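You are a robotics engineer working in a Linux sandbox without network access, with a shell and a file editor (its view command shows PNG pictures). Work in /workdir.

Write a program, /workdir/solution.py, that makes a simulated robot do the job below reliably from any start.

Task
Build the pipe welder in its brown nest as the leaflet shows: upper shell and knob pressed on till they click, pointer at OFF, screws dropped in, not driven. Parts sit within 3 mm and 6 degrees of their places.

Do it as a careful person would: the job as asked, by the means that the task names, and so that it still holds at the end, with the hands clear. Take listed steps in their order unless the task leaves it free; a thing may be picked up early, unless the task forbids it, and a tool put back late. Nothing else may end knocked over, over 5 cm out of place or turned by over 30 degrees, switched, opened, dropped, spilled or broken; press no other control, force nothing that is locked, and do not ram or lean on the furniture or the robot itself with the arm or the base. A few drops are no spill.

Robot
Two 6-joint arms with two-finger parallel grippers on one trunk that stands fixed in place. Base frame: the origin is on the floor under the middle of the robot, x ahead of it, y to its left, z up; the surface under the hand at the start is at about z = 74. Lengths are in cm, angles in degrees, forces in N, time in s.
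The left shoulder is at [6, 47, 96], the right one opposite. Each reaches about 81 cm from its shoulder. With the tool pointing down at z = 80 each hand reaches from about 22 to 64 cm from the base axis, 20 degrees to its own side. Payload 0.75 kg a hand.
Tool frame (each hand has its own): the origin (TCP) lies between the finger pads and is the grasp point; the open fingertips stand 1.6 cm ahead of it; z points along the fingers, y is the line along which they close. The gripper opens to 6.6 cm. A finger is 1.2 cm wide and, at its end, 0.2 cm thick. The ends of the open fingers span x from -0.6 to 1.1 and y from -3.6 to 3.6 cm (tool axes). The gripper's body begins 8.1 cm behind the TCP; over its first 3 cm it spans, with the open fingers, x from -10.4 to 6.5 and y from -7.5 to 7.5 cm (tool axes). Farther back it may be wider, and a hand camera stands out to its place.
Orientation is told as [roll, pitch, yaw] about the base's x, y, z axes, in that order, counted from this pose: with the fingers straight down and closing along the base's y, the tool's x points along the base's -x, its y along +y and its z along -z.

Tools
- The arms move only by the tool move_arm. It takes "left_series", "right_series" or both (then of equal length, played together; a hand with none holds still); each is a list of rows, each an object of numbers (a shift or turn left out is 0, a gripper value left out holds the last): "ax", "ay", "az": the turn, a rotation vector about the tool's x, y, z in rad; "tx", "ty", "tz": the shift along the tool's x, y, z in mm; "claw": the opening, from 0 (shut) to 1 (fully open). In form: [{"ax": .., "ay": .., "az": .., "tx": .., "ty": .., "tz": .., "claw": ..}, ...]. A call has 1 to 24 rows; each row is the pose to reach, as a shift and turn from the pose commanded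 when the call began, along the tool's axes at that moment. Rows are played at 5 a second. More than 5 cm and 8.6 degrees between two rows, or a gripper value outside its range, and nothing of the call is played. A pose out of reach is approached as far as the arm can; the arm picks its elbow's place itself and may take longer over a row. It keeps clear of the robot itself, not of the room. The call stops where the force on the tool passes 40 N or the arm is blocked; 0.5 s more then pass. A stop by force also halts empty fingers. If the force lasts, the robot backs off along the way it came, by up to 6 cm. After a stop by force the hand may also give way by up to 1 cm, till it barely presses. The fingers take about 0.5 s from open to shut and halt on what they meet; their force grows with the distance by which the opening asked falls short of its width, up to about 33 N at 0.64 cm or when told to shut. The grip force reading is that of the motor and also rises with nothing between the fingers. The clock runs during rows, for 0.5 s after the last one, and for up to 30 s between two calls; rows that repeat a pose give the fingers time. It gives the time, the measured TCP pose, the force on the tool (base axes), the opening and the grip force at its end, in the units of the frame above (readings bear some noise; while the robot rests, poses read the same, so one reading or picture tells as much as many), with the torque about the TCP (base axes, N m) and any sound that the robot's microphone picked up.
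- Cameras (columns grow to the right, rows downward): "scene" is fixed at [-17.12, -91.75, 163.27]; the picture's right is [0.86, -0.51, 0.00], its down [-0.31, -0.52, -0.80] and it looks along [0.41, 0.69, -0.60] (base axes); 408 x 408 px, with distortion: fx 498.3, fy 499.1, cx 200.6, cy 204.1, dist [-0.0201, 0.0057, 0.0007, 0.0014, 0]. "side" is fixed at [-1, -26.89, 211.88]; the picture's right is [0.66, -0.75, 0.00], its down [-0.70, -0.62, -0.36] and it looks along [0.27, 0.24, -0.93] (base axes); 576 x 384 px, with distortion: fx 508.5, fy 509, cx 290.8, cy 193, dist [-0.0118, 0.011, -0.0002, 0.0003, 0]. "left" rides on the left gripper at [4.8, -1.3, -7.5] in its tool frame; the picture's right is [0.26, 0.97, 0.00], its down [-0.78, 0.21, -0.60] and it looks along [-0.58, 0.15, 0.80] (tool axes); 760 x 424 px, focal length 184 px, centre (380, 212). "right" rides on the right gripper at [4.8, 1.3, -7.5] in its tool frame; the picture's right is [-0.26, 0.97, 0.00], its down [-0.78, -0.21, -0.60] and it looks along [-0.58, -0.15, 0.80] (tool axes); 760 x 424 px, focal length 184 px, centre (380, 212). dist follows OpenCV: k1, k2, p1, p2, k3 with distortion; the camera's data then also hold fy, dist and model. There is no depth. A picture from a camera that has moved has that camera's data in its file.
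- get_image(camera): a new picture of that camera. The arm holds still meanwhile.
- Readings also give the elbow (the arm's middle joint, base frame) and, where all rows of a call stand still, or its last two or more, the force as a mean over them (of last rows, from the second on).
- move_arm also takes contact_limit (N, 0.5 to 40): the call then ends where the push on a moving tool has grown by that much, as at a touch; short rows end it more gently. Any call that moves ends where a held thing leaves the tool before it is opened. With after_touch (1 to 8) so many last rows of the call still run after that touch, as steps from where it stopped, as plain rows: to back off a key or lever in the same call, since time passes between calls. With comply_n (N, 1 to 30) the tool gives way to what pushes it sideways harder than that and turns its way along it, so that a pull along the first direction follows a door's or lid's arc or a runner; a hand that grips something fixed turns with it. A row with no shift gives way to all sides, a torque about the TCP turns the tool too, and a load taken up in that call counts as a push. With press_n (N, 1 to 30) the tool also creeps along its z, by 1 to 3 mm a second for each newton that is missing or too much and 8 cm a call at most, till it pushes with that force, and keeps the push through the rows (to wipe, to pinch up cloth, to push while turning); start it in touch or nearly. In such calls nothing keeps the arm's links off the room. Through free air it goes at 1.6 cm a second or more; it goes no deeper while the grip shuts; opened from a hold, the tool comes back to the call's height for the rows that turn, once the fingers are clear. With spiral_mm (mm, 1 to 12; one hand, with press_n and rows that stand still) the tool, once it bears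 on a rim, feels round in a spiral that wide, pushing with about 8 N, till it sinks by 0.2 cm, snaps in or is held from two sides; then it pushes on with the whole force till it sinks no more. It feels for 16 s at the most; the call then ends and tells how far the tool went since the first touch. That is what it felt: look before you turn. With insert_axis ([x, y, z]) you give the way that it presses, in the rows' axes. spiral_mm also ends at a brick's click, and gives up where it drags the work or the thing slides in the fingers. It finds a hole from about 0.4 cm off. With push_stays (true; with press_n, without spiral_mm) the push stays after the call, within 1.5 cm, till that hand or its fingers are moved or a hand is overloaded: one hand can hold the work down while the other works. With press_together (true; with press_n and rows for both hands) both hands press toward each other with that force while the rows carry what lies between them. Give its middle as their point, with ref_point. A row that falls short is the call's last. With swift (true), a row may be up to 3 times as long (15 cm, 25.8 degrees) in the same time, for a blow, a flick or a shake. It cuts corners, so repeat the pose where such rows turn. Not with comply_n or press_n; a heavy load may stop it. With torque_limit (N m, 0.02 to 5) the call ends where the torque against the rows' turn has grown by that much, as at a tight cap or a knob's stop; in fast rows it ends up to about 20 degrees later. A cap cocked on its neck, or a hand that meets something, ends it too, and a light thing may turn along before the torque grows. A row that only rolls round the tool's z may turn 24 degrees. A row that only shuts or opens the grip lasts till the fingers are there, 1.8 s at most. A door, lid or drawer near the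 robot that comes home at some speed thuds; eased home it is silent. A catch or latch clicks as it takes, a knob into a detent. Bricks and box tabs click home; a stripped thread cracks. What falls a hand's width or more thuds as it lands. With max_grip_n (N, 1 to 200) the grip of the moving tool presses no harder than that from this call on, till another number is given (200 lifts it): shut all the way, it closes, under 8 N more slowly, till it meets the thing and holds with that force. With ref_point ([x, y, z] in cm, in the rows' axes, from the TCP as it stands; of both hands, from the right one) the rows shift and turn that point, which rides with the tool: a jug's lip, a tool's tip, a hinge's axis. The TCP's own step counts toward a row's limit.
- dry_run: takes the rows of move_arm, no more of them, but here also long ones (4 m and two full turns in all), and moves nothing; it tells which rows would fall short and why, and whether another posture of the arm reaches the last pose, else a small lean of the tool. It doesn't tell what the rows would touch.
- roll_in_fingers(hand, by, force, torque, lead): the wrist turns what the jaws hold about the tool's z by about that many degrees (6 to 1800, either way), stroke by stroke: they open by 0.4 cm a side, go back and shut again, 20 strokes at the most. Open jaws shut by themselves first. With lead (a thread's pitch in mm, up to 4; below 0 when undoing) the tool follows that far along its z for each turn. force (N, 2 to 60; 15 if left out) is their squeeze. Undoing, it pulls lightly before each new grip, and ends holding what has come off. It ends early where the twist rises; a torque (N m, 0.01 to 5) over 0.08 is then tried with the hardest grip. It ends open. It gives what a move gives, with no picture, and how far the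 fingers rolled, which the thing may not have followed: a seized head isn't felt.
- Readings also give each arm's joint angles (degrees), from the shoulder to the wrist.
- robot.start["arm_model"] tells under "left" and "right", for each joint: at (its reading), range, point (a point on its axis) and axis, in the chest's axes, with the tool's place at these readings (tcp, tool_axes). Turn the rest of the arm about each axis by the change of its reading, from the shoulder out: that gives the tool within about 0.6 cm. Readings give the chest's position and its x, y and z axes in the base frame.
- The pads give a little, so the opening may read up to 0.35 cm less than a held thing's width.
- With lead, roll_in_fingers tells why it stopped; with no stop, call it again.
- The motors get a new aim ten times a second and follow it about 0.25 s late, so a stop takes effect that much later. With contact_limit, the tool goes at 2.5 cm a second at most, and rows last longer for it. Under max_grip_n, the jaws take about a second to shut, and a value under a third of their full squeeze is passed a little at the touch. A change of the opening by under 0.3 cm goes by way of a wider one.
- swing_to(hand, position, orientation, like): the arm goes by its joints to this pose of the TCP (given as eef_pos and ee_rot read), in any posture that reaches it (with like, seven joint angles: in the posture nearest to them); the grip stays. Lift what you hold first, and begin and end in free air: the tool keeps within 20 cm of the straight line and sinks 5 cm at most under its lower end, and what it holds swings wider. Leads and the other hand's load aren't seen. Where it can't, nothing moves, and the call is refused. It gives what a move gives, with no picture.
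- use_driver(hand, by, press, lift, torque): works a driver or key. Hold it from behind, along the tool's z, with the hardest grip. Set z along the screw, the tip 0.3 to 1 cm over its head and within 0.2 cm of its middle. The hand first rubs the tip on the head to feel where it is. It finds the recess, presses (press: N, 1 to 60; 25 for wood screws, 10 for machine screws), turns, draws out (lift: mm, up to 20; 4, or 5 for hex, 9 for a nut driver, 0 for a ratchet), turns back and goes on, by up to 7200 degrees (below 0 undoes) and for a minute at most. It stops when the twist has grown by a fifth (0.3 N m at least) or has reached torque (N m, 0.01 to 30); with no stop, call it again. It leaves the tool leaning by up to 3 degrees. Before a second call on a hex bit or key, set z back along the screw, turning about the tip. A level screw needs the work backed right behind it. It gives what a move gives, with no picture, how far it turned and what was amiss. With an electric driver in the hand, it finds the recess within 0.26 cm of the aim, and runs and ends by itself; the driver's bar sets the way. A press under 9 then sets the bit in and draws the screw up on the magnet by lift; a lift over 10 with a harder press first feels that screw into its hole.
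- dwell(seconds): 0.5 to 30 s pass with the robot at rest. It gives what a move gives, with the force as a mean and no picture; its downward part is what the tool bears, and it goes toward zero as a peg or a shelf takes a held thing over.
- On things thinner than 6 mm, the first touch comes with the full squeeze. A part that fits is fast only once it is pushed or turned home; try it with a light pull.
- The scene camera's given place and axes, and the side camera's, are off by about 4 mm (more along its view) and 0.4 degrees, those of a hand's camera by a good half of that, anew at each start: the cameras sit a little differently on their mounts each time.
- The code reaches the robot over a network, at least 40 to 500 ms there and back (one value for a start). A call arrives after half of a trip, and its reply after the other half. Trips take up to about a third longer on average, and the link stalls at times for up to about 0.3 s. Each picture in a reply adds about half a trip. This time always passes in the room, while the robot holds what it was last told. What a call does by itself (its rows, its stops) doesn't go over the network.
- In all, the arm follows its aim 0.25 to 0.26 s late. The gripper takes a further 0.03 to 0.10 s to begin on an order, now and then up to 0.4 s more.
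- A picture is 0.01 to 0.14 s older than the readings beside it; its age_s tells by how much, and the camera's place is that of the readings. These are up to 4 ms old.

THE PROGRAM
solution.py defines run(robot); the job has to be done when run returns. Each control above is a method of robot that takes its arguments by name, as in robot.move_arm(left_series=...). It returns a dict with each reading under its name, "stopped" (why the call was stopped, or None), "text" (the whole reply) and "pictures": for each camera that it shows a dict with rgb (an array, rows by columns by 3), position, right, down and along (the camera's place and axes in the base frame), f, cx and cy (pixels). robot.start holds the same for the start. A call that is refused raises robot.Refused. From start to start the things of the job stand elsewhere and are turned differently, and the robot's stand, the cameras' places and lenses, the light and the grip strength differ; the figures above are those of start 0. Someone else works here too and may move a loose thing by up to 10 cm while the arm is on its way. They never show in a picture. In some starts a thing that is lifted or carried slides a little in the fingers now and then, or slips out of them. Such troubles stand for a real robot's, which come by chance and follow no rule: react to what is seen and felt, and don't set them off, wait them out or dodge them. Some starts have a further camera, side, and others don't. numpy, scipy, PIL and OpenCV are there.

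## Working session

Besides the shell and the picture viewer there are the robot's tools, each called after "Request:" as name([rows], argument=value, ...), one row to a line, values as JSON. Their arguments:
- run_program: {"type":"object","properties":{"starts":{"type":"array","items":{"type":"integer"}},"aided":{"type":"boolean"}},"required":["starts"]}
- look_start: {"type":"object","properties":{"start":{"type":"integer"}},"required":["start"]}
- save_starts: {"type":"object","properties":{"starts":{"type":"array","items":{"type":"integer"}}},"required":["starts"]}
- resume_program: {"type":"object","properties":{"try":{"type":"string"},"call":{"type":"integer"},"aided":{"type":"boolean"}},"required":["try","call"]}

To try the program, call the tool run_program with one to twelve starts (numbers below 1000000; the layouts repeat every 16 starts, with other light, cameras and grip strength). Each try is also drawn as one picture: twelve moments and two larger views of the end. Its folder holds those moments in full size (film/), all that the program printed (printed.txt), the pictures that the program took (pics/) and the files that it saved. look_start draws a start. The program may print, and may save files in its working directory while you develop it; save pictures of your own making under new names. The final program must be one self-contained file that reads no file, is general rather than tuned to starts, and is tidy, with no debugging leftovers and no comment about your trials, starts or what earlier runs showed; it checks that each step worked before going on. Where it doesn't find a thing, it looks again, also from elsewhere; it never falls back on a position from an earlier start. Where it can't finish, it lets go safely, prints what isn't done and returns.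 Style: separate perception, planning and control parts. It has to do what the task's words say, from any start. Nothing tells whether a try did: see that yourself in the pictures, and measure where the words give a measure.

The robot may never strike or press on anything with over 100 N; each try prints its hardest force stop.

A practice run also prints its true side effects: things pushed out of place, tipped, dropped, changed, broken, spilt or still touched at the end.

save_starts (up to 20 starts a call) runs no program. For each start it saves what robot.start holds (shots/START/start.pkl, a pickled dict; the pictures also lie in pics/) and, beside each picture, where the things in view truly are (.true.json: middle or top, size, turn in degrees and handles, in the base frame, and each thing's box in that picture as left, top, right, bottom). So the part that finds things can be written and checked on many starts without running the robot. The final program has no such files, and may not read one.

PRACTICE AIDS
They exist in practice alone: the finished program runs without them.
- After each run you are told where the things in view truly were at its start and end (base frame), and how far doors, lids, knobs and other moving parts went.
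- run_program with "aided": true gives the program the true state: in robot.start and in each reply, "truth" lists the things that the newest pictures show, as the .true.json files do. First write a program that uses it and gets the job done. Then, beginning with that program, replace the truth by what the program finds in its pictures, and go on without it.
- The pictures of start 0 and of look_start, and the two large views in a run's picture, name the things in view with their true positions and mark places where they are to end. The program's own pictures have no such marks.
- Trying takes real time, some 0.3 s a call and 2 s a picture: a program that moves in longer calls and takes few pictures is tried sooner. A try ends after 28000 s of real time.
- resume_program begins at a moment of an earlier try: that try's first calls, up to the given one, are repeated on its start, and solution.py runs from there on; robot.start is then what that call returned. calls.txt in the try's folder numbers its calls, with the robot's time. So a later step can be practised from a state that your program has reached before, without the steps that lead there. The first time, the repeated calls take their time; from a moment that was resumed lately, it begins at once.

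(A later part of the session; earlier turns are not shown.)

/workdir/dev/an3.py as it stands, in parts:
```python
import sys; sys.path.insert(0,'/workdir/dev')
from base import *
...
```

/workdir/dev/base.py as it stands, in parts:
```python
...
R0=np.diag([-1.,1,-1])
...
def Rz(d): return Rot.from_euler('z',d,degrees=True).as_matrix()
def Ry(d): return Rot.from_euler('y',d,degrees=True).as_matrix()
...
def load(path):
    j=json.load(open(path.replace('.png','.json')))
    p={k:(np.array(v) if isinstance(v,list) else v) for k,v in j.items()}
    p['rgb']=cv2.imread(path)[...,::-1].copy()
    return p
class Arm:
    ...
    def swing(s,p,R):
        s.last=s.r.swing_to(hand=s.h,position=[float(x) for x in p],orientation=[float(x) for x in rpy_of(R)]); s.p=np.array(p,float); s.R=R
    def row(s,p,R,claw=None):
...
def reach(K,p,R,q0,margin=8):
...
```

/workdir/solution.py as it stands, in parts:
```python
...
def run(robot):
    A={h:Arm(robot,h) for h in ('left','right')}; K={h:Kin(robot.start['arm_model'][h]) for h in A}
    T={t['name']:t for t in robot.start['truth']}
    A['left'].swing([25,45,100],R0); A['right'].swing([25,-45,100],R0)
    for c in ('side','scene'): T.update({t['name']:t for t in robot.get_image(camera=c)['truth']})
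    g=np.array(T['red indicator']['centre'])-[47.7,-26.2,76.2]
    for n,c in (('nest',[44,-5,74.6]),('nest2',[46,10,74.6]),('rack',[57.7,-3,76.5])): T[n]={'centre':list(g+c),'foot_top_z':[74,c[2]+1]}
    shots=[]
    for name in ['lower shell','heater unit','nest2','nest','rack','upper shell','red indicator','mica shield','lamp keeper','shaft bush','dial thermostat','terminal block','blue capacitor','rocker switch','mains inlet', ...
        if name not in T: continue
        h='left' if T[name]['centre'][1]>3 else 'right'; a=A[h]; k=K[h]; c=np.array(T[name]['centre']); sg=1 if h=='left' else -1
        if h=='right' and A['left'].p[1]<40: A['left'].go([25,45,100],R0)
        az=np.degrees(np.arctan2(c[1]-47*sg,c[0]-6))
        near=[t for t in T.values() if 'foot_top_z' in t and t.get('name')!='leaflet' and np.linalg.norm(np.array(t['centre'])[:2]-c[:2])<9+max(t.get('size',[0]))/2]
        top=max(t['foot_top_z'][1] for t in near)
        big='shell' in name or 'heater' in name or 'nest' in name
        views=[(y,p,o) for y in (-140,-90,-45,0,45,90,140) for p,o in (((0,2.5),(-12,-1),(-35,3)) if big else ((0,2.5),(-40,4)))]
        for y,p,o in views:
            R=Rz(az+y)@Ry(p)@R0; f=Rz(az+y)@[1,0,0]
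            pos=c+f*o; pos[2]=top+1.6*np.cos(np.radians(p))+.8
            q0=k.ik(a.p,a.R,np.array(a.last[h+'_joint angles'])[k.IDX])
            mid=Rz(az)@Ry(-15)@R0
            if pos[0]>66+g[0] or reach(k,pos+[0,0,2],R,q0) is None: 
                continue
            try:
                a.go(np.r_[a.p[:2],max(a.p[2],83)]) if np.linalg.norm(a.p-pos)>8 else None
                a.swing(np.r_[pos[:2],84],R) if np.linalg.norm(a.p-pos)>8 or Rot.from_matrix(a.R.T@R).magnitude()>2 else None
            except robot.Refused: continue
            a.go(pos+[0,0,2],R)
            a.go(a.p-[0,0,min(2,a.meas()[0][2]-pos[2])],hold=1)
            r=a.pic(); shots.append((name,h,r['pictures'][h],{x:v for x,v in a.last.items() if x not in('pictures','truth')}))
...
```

Request:
run_program(starts=[4,3], aided=true)

```text
start 4: the program crashed; ended at 4 s after 4 calls; force stops 0; side effects: none; picture: runs/010_start4/film.png
truly, at the start (base frame, cm): lower shell middle [34.2, 28.7, 74.9], turned -173.0 degrees; heater unit middle [54.2, 30.2, 76.1], turned -12.0 degrees; lamp keeper middle [32.3, -11.8, 74.6], turned 73.0 degrees; shaft bush middle [52.3, -36.7, 75.2], turned -106.0 degrees; dial thermostat middle [54.1, -29.6, 76.7], turned 165.0 degrees; terminal block middle [54.1, -21.4, 75.0], turned -92.0 degrees; blue capacitor middle [66.3, -30.9, 75.0], turned -29.0 degrees; rocker switch middle [75.3, -32.5, 74.8], turned -171.0 degrees; mains inlet middle [43.3, -31.0, 74.8], turned 84.0 degrees; mica shield middle [58.4, -38.0, 76.0], turned -90.0 degrees; upper shell middle [34.1, -30.9, 74.9], turned -89.0 degrees; pointer knob middle [41.1, -42.7, 74.8], turned -174.0 degrees
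truly, at the end (base frame, cm): lower shell middle [34.2, 28.7, 74.9], turned -173.0 degrees; heater unit middle [54.2, 30.2, 76.1], turned -12.0 degrees; lamp keeper middle [32.3, -11.8, 74.6], turned 73.0 degrees; shaft bush middle [52.3, -36.7, 75.2], turned -106.0 degrees; dial thermostat middle [54.1, -29.6, 76.7], turned 165.0 degrees; terminal block middle [54.1, -21.4, 75.0], turned -92.0 degrees; blue capacitor middle [66.3, -30.9, 75.0], turned -29.0 degrees; rocker switch middle [75.3, -32.5, 74.8], turned -171.0 degrees; mains inlet middle [43.3, -31.0, 74.8], turned 84.0 degrees; mica shield middle [58.4, -38.0, 76.0], turned -90.0 degrees; upper shell middle [34.1, -30.9, 74.9], turned -89.0 degrees; pointer knob middle [41.1, -42.7, 74.8], turned -174.0 degrees; black test lead middle [38.7, -57.6, 74.2]; green test lead middle [38.7, -68.4, 74.2]; black test plug middle [52.1, -55.0, 74.6], turned -90.0 degrees; black test plug middle [52.1, -60.2, 74.6], turned -90.0 degrees
Traceback (most recent call last):
  File "solution.py", line 8, in run
    g=np.array(T['red indicator']['centre'])-[47.7,-26.2,76.2]
               ~^^^^^^^^^^^^^^^^^
KeyError: 'red indicator'

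start 3: the program ran to its end; ended at 443 s after 373 calls; force stops 0; side effects: none; picture: runs/010_start3/film.png
truly, at the start (base frame, cm): lower shell middle [30.7, 33.2, 74.9], turned -100.0 degrees; heater unit middle [48.5, 28.9, 76.0], turned 105.0 degrees; green indicator middle [42.7, -16.6, 76.2], turned -90.0 degrees; red indicator middle [42.7, -21.2, 76.2], turned -90.0 degrees; lamp keeper middle [23.2, -2.0, 74.6], turned -72.0 degrees; shaft bush middle [47.6, 6.2, 74.6], turned -27.0 degrees; dial thermostat middle [47.8, -22.5, 76.7], turned 51.0 degrees; terminal block middle [57.5, -6.9, 75.0], turned -38.0 degrees; blue capacitor middle [35.6, -29.9, 75.0], turned 140.0 degrees; rocker switch middle [65.0, -21.0, 74.8], turned -8.0 degrees; mains inlet middle [53.1, -10.1, 74.8], turned 12.0 degrees; mica shield middle [53.4, -28.0, 76.0], turned -90.0 degrees; upper shell middle [29.2, -17.6, 74.9], turned -100.0 degrees; pointer knob middle [44.6, -27.6, 75.4], turned -97.0 degrees; leaflet middle [72.1, 8.5, 87.3], turned -86.0 degrees
truly, at the end (base frame, cm): lower shell middle [30.3, 33.2, 74.9], turned -97.0 degrees; heater unit middle [48.5, 29.0, 76.1], turned 106.0 degrees; green indicator middle [42.7, -16.6, 76.2], turned -90.0 degrees; red indicator middle [42.7, -21.2, 76.2], turned -90.0 degrees; lamp keeper middle [23.2, -2.0, 74.6], turned -72.0 degrees; shaft bush middle [47.6, 6.2, 74.6], turned -27.0 degrees; dial thermostat middle [47.8, -22.5, 76.7], turned 51.0 degrees; terminal block middle [57.5, -6.9, 75.0], turned -38.0 degrees; blue capacitor middle [35.6, -29.9, 75.0], turned 140.0 degrees; rocker switch middle [65.0, -21.0, 74.8], turned -8.0 degrees; mains inlet middle [53.1,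 -10.1, 74.8], turned 12.0 degrees; mica shield middle [53.4, -28.0, 76.0], turned -90.0 degrees; shell screw middle [52.7, 10.5, 75.7], turned -90.0 degrees; shell screw middle [52.7, 7.0, 75.7], turned -90.0 degrees; upper shell middle [27.9, -23.6, 74.9], turned -104.0 degrees; pointer knob middle [44.6, -27.6, 75.4], turned -97.0 degrees
113
```

```bash
cd /workdir; cat > dev/sheet.py <<'EOF'
import sys; sys.path.insert(0,'/workdir/dev')
from base import *
def proj(p,X):
    d=np.asarray(X)-p['position']; z=d@p['along']; return np.stack([p['cx']+p['f']*(d@p['right'])/z,p['cy']+p['f']*(d@p['down'])/z],-1)
def virt(p,c,half,n):
    a=np.asarray(c)-p['position']; D=np.linalg.norm(a); a/=D
    r=-p['right']+a*(a@p['right']); r/=np.linalg.norm(r); d=np.cross(a,r); f=n/2*D/half
    R=np.array([p['right'],p['down'],p['along']]); K=np.array([[p['f'],0,p['cx']],[0,p['f'],p['cy']],[0,0,1]])
    H=K@R@np.c_[r,d,a]@np.linalg.inv([[f,0,n/2],[0,f,n/2],[0,0,1]])
    return cv2.warpPerspective(p['rgb'],H,(n,n),flags=cv2.INTER_CUBIC|cv2.WARP_INVERSE_MAP)
def tile(ims,w):
    ims=list(ims)
    while len(ims)%w: ims.append(ims[0]*0)
    return np.vstack([np.hstack(ims[i:i+w]) for i in range(0,len(ims),w)])
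def label(im,t): return cv2.putText(np.ascontiguousarray(im),str(t),(4,16),0,.55,(255,0,255),2)
if __name__=='__main__':
    m,T,shots=pickle.load(open(sys.argv[1],'rb'))
    from collections import Counter
    print(Counter(s[0] for s in shots))
    ims=[label(s[2]['rgb'][::-1,::-1],i) for i,s in enumerate(shots) if s[0]=='lower shell'][:18:3]
    cv2.imwrite('v/a.png',tile(ims,2)[...,::-1])
EOF
python3 dev/sheet.py runs/010_start3/scan.pkl
```

```text
Counter({'lower shell': 17, 'heater unit': 13, 'nest2': 12, 'nest': 12, 'lamp keeper': 11, 'blue capacitor': 11, 'upper shell': 8, 'dial thermostat': 8, 'shaft bush': 6, 'pointer knob': 6, 'red indicator': 5, 'mica shield': 2, 'terminal block': 1, 'mains inlet': 1})
```

View /workdir/v/a.png

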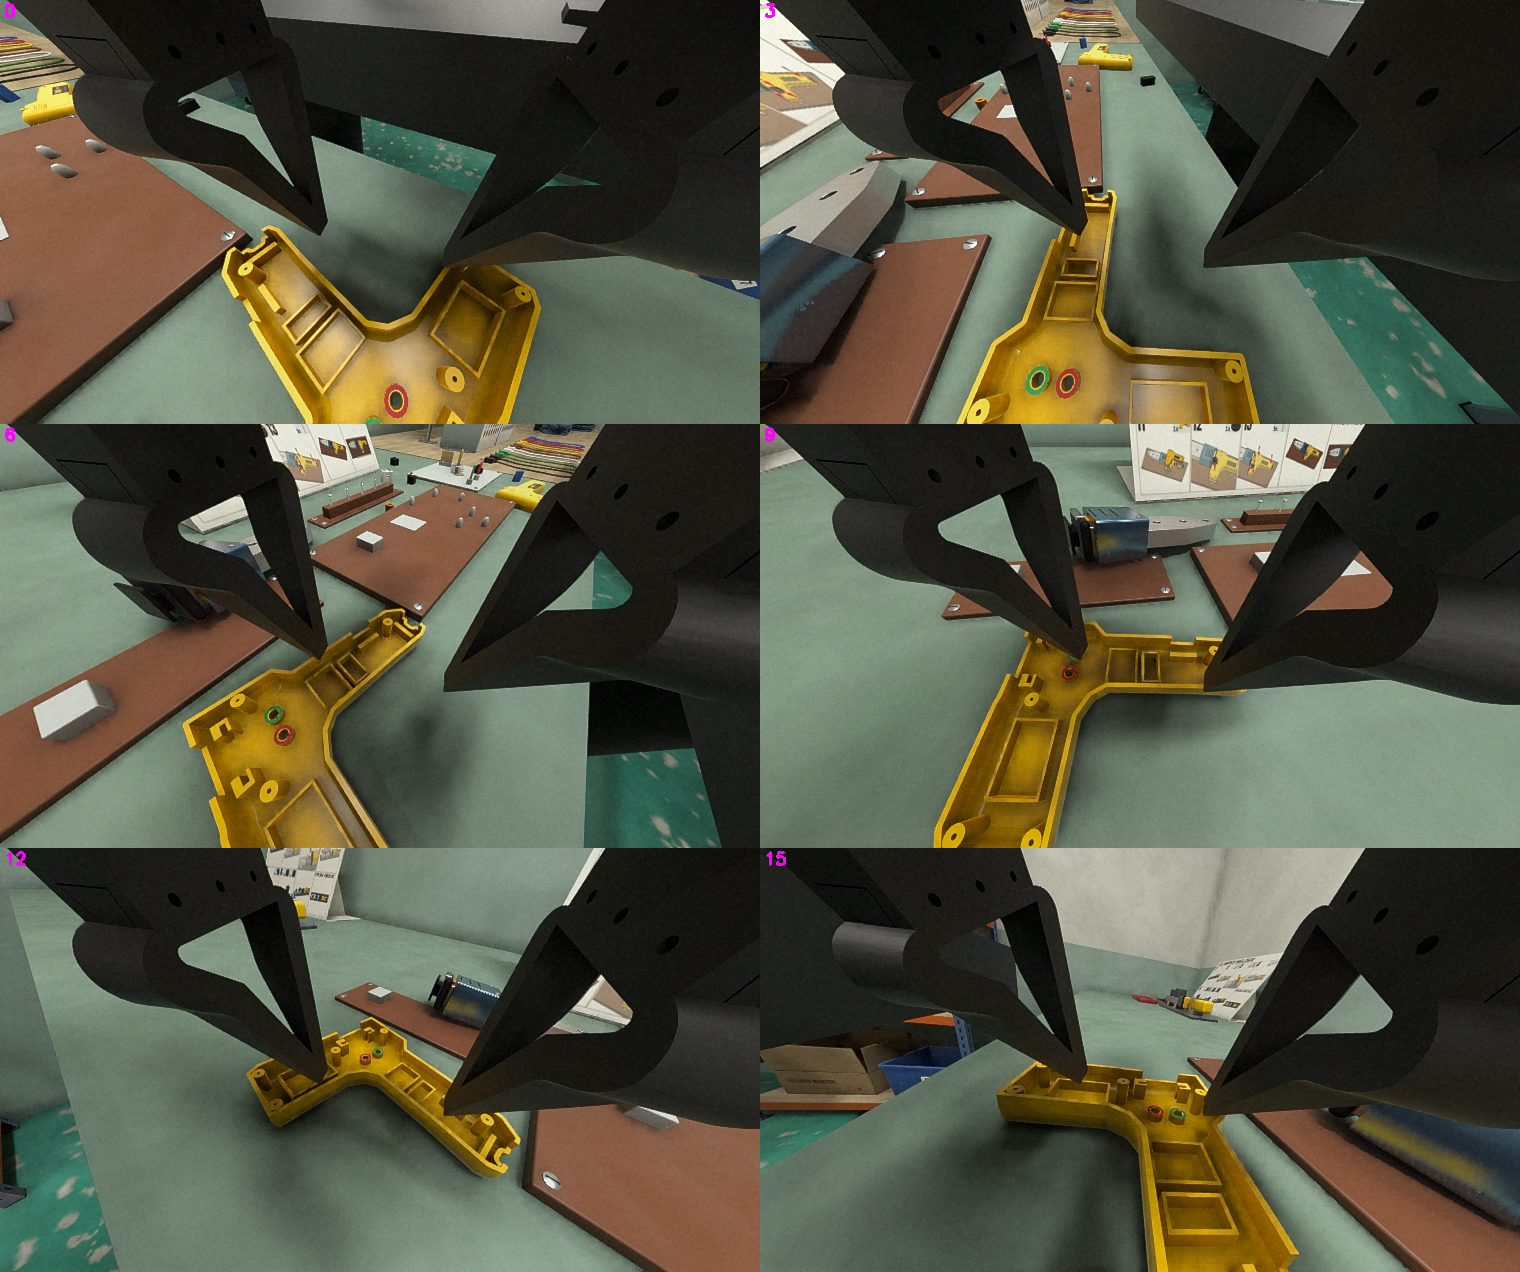

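```bash
cd /workdir; cat > dev/s2.py <<'EOF'
import sys; sys.path.insert(0,'/workdir/dev')
from sheet import *
m,T,shots=pickle.load(open(sys.argv[1],'rb'))
ims=[]
for name in sys.argv[3:]:
    idx=[i for i,s in enumerate(shots) if s[0]==name]
    n=int(sys.argv[2])
    if len(idx)>n: idx=[idx[int(k)] for k in np.linspace(0,len(idx)-1,n)]
    for i in idx:
        im=virt(shots[i][2],T[name]['centre'],2.4 if max(T[name].get('size',[9]))<4 else 3.2 if 'dial' in name else 9,250)
        im=(255*(im/255.)**.7).astype(np.uint8)
        ims.append(label(im,i))
cv2.imwrite('v/a.png',tile(ims,6)[...,::-1])
EOF
python3 dev/s2.py runs/010_start3/scan.pkl 6 'lamp keeper' 'blue capacitor' 'dial thermostat' 'pointer knob' 'red indicator' 'mica shield' 'terminal block' 'mains inlet' 
```

```text
(no output)
```

View /workdir/v/a.png

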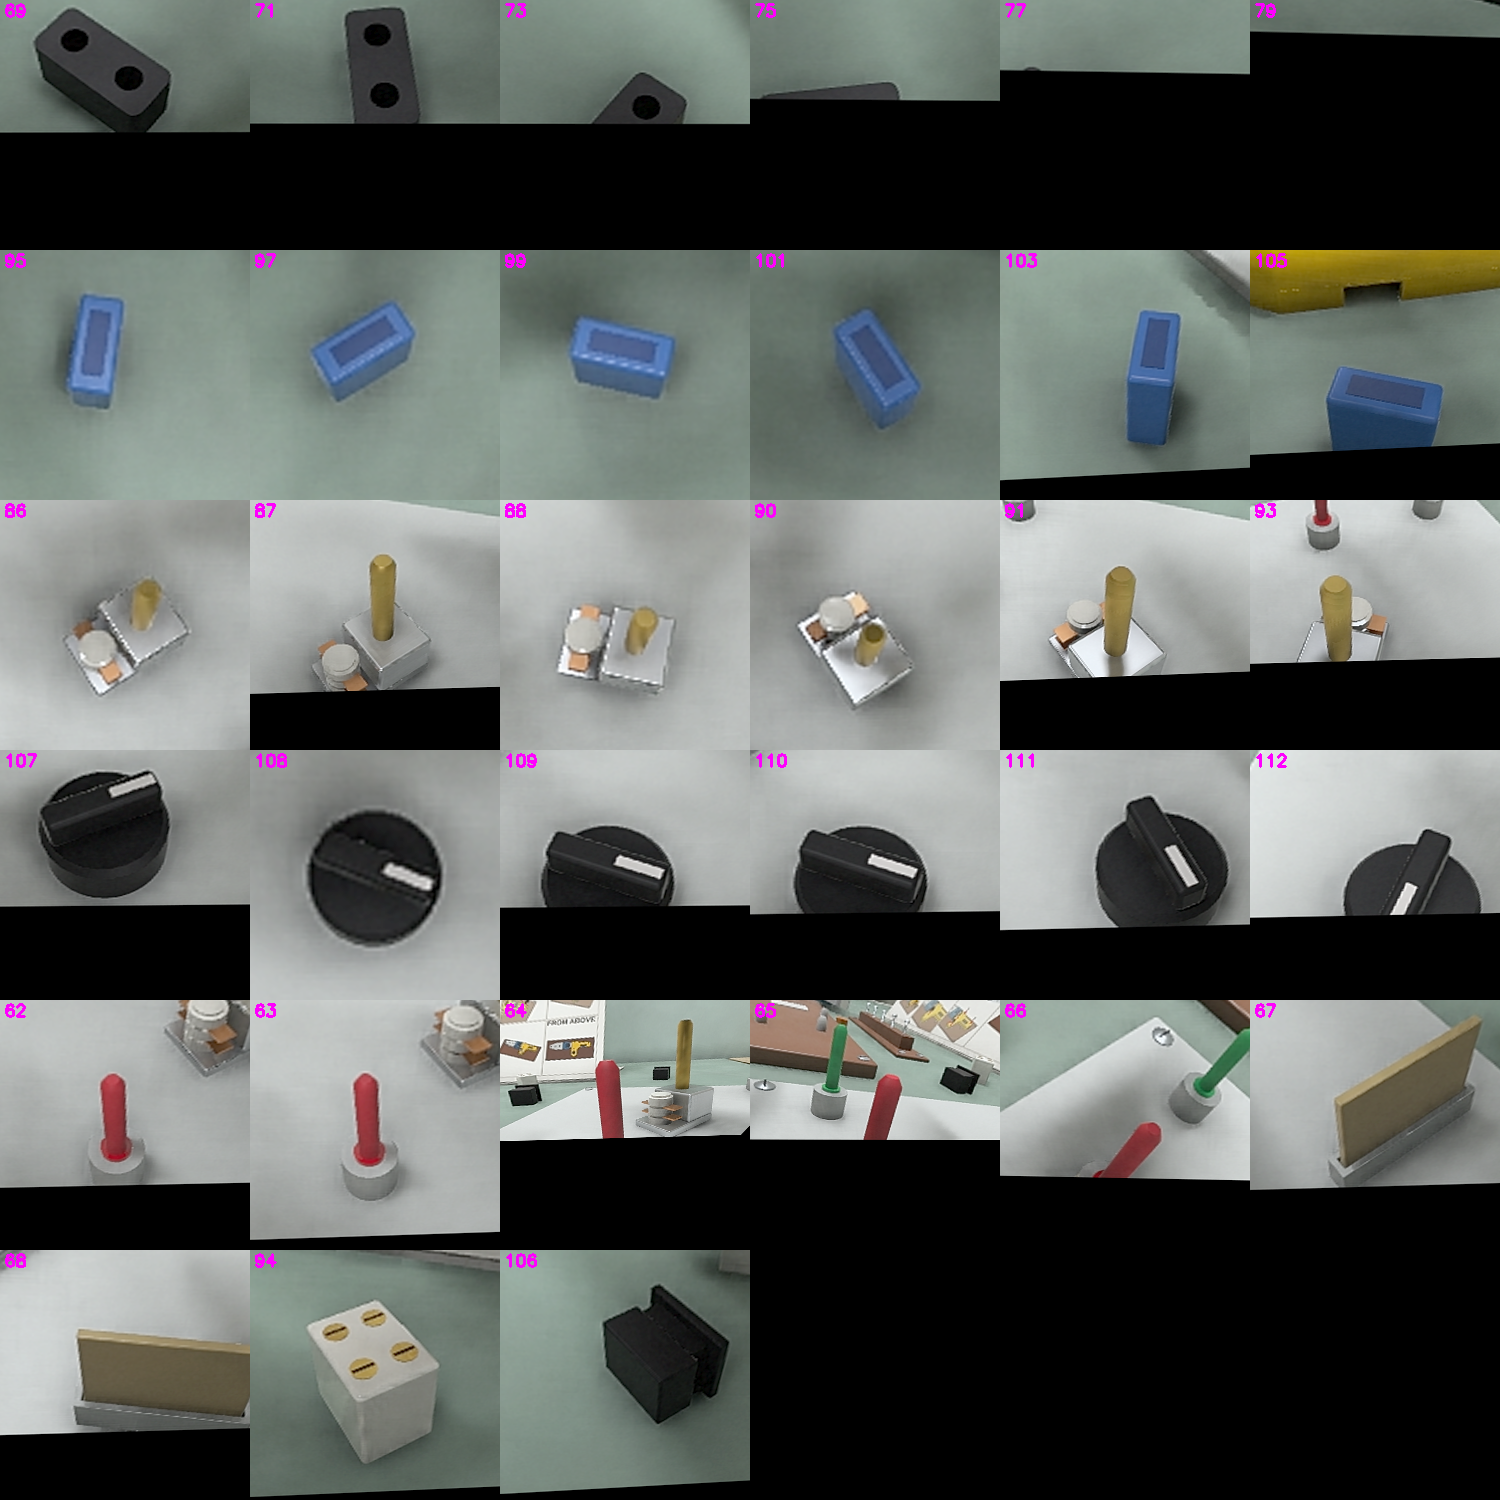

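```bash
cd /workdir; python3 - <<'EOF'
s=open('solution.py').read()
s=s.replace("g=np.array(T['red indicator']['centre'])-[47.7,-26.2,76.2]","g=np.array(T['mica shield']['centre'])-[58.4,-33,76.0]\n    T['red indicator']={'centre':list(g+[47.7,-24,76.2]),'foot_top_z':[74,77.7]}")
s=s.replace("(((0,2.5),(-12,-1),(-35,3)) if big else ((0,2.5),(-40,4)))","(((8,1.0),(-25,0)) if big else ((0,0.5),(-45,1.5)))")
s=s.replace("+.8\n","+1.3\n")
s=s.replace("('rack',[57.7,-3,76.5])","('rack',[57.7,-1.5,76.2])")
s=s.replace("            if pos[0]>66","            if reach(k,pos+[0,0,2],R,q0) is None: R=Rz(az)@Ry(-25)@Rz(-az)@Rz(az+y)@Ry(p/2)@R0; pos[2]+=1.2*abs(np.sin(np.radians(y)))\n            if pos[0]>66")
open('solution.py','w').write(s)
EOF
```

```text
(no output)
```

Request:
run_program(starts=[4,9], aided=true)

```text
start 4: the program ran to its end; ended at 385 s after 364 calls; force stops 0; side effects: none; picture: runs/011_start4/film.png
truly, at the start (base frame, cm): lower shell middle [34.2, 28.7, 74.9], turned -173.0 degrees; heater unit middle [54.2, 30.2, 76.1], turned -12.0 degrees; lamp keeper middle [32.3, -11.8, 74.6], turned 73.0 degrees; shaft bush middle [52.3, -36.7, 75.2], turned -106.0 degrees; dial thermostat middle [54.1, -29.6, 76.7], turned 165.0 degrees; terminal block middle [54.1, -21.4, 75.0], turned -92.0 degrees; blue capacitor middle [66.3, -30.9, 75.0], turned -29.0 degrees; rocker switch middle [75.3, -32.5, 74.8], turned -171.0 degrees; mains inlet middle [43.3, -31.0, 74.8], turned 84.0 degrees; mica shield middle [58.4, -38.0, 76.0], turned -90.0 degrees; upper shell middle [34.1, -30.9, 74.9], turned -89.0 degrees; pointer knob middle [41.1, -42.7, 74.8], turned -174.0 degrees
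truly, at the end (base frame, cm): lower shell middle [34.2, 28.7, 74.9], turned -173.0 degrees; heater unit middle [54.2, 30.2, 76.1], turned -12.0 degrees; green indicator middle [47.7, -26.6, 76.2], turned -90.0 degrees; red indicator middle [47.7, -31.2, 76.2], turned -90.0 degrees; lamp keeper middle [32.3, -11.8, 74.6], turned 73.0 degrees; shaft bush middle [52.3, -36.7, 75.2], turned -106.0 degrees; dial thermostat middle [54.1, -29.6, 76.7], turned 165.0 degrees; terminal block middle [54.1, -21.4, 75.0], turned -92.0 degrees; blue capacitor middle [66.3, -30.9, 75.0], turned -29.0 degrees; rocker switch middle [75.3, -32.5, 74.8], turned -171.0 degrees; mains inlet middle [40.9, -37.4, 74.8], turned 112.0 degrees; mica shield middle [58.4, -38.0, 76.0], turned -90.0 degrees; shell screw middle [57.7, 4.0, 75.7], turned -90.0 degrees; shell screw middle [57.7, 0.5, 75.7], turned -90.0 degrees; shell screw middle [57.7, -3.0, 75.7], turned -90.0 degrees; upper shell middle [34.1, -30.9, 74.9], turned -89.0 degrees
110

start 9: the program ran to its end; ended at 560 s after 372 calls; force stops 0; side effects: none; picture: runs/011_start9/film.png
truly, at the start (base frame, cm): lower shell middle [25.8, 23.3, 74.9], turned 98.0 degrees; heater unit middle [44.0, 20.0, 75.8], turned 6.0 degrees; green indicator middle [37.7, -31.6, 76.2], turned -90.0 degrees; red indicator middle [37.7, -36.2, 76.2], turned -90.0 degrees; lamp keeper middle [57.3, -37.2, 74.6], turned -140.0 degrees; shaft bush middle [53.4, -47.0, 74.6], turned 39.0 degrees; dial thermostat middle [22.2, -26.3, 76.1], turned 34.0 degrees; terminal block middle [33.5, -44.1, 75.0], turned -177.0 degrees; blue capacitor middle [45.4, -39.0, 75.6], turned 99.0 degrees; rocker switch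 middle [41.0, -33.5, 75.4], turned 146.0 degrees; mains inlet middle [44.4, -22.4, 74.8], turned 168.0 degrees; mica shield middle [48.4, -43.0, 76.0], turned -90.0 degrees; shell screw middle [47.7, -1.0, 75.7], turned -90.0 degrees; shell screw middle [47.7, -4.5, 75.7], turned -90.0 degrees; upper shell middle [23.4, -40.3, 74.9], turned -101.0 degrees; pointer knob middle [34.8, -49.0, 75.1], turned -22.0 degrees
truly, at the end (base frame, cm): lower shell middle [25.8, 23.3, 74.9], turned 98.0 degrees; heater unit middle [44.0, 20.0, 75.8], turned 6.0 degrees; lamp keeper middle [57.3, -37.2, 74.6], turned -140.0 degrees; shaft bush middle [53.4, -47.0, 74.6], turned 39.0 degrees; dial thermostat middle [22.2, -26.3, 76.1], turned 34.0 degrees; terminal block middle [33.5, -44.1, 75.0], turned -177.0 degrees; blue capacitor middle [45.4, -39.0, 75.6], turned 99.0 degrees; rocker switch middle [41.0, -33.5, 75.4], turned 146.0 degrees; mains inlet middle [44.4, -22.4, 74.8], turned 168.0 degrees; mica shield middle [48.4, -43.0, 76.0], turned -90.0 degrees; upper shell middle [23.4, -40.3, 74.9], turned -101.0 degrees; pointer knob middle [34.8, -49.0, 75.1], turned -22.0 degrees; black test plug middle [42.1, -60.0, 74.6], turned -90.0 degrees; black test lead middle [28.7, -62.6, 74.2]; black test plug middle [42.1, -65.2, 74.6], turned -90.0 degrees; green test plug middle [42.1, -70.8, 74.6], turned -90.0 degrees
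112
```

```bash
cd /workdir; python3 dev/s2.py runs/011_start9/scan.pkl 6 'rocker switch' 'mains inlet' 'dial thermostat' 'rack' 'upper shell' 'heater unit'
```

```text
(no output)
```

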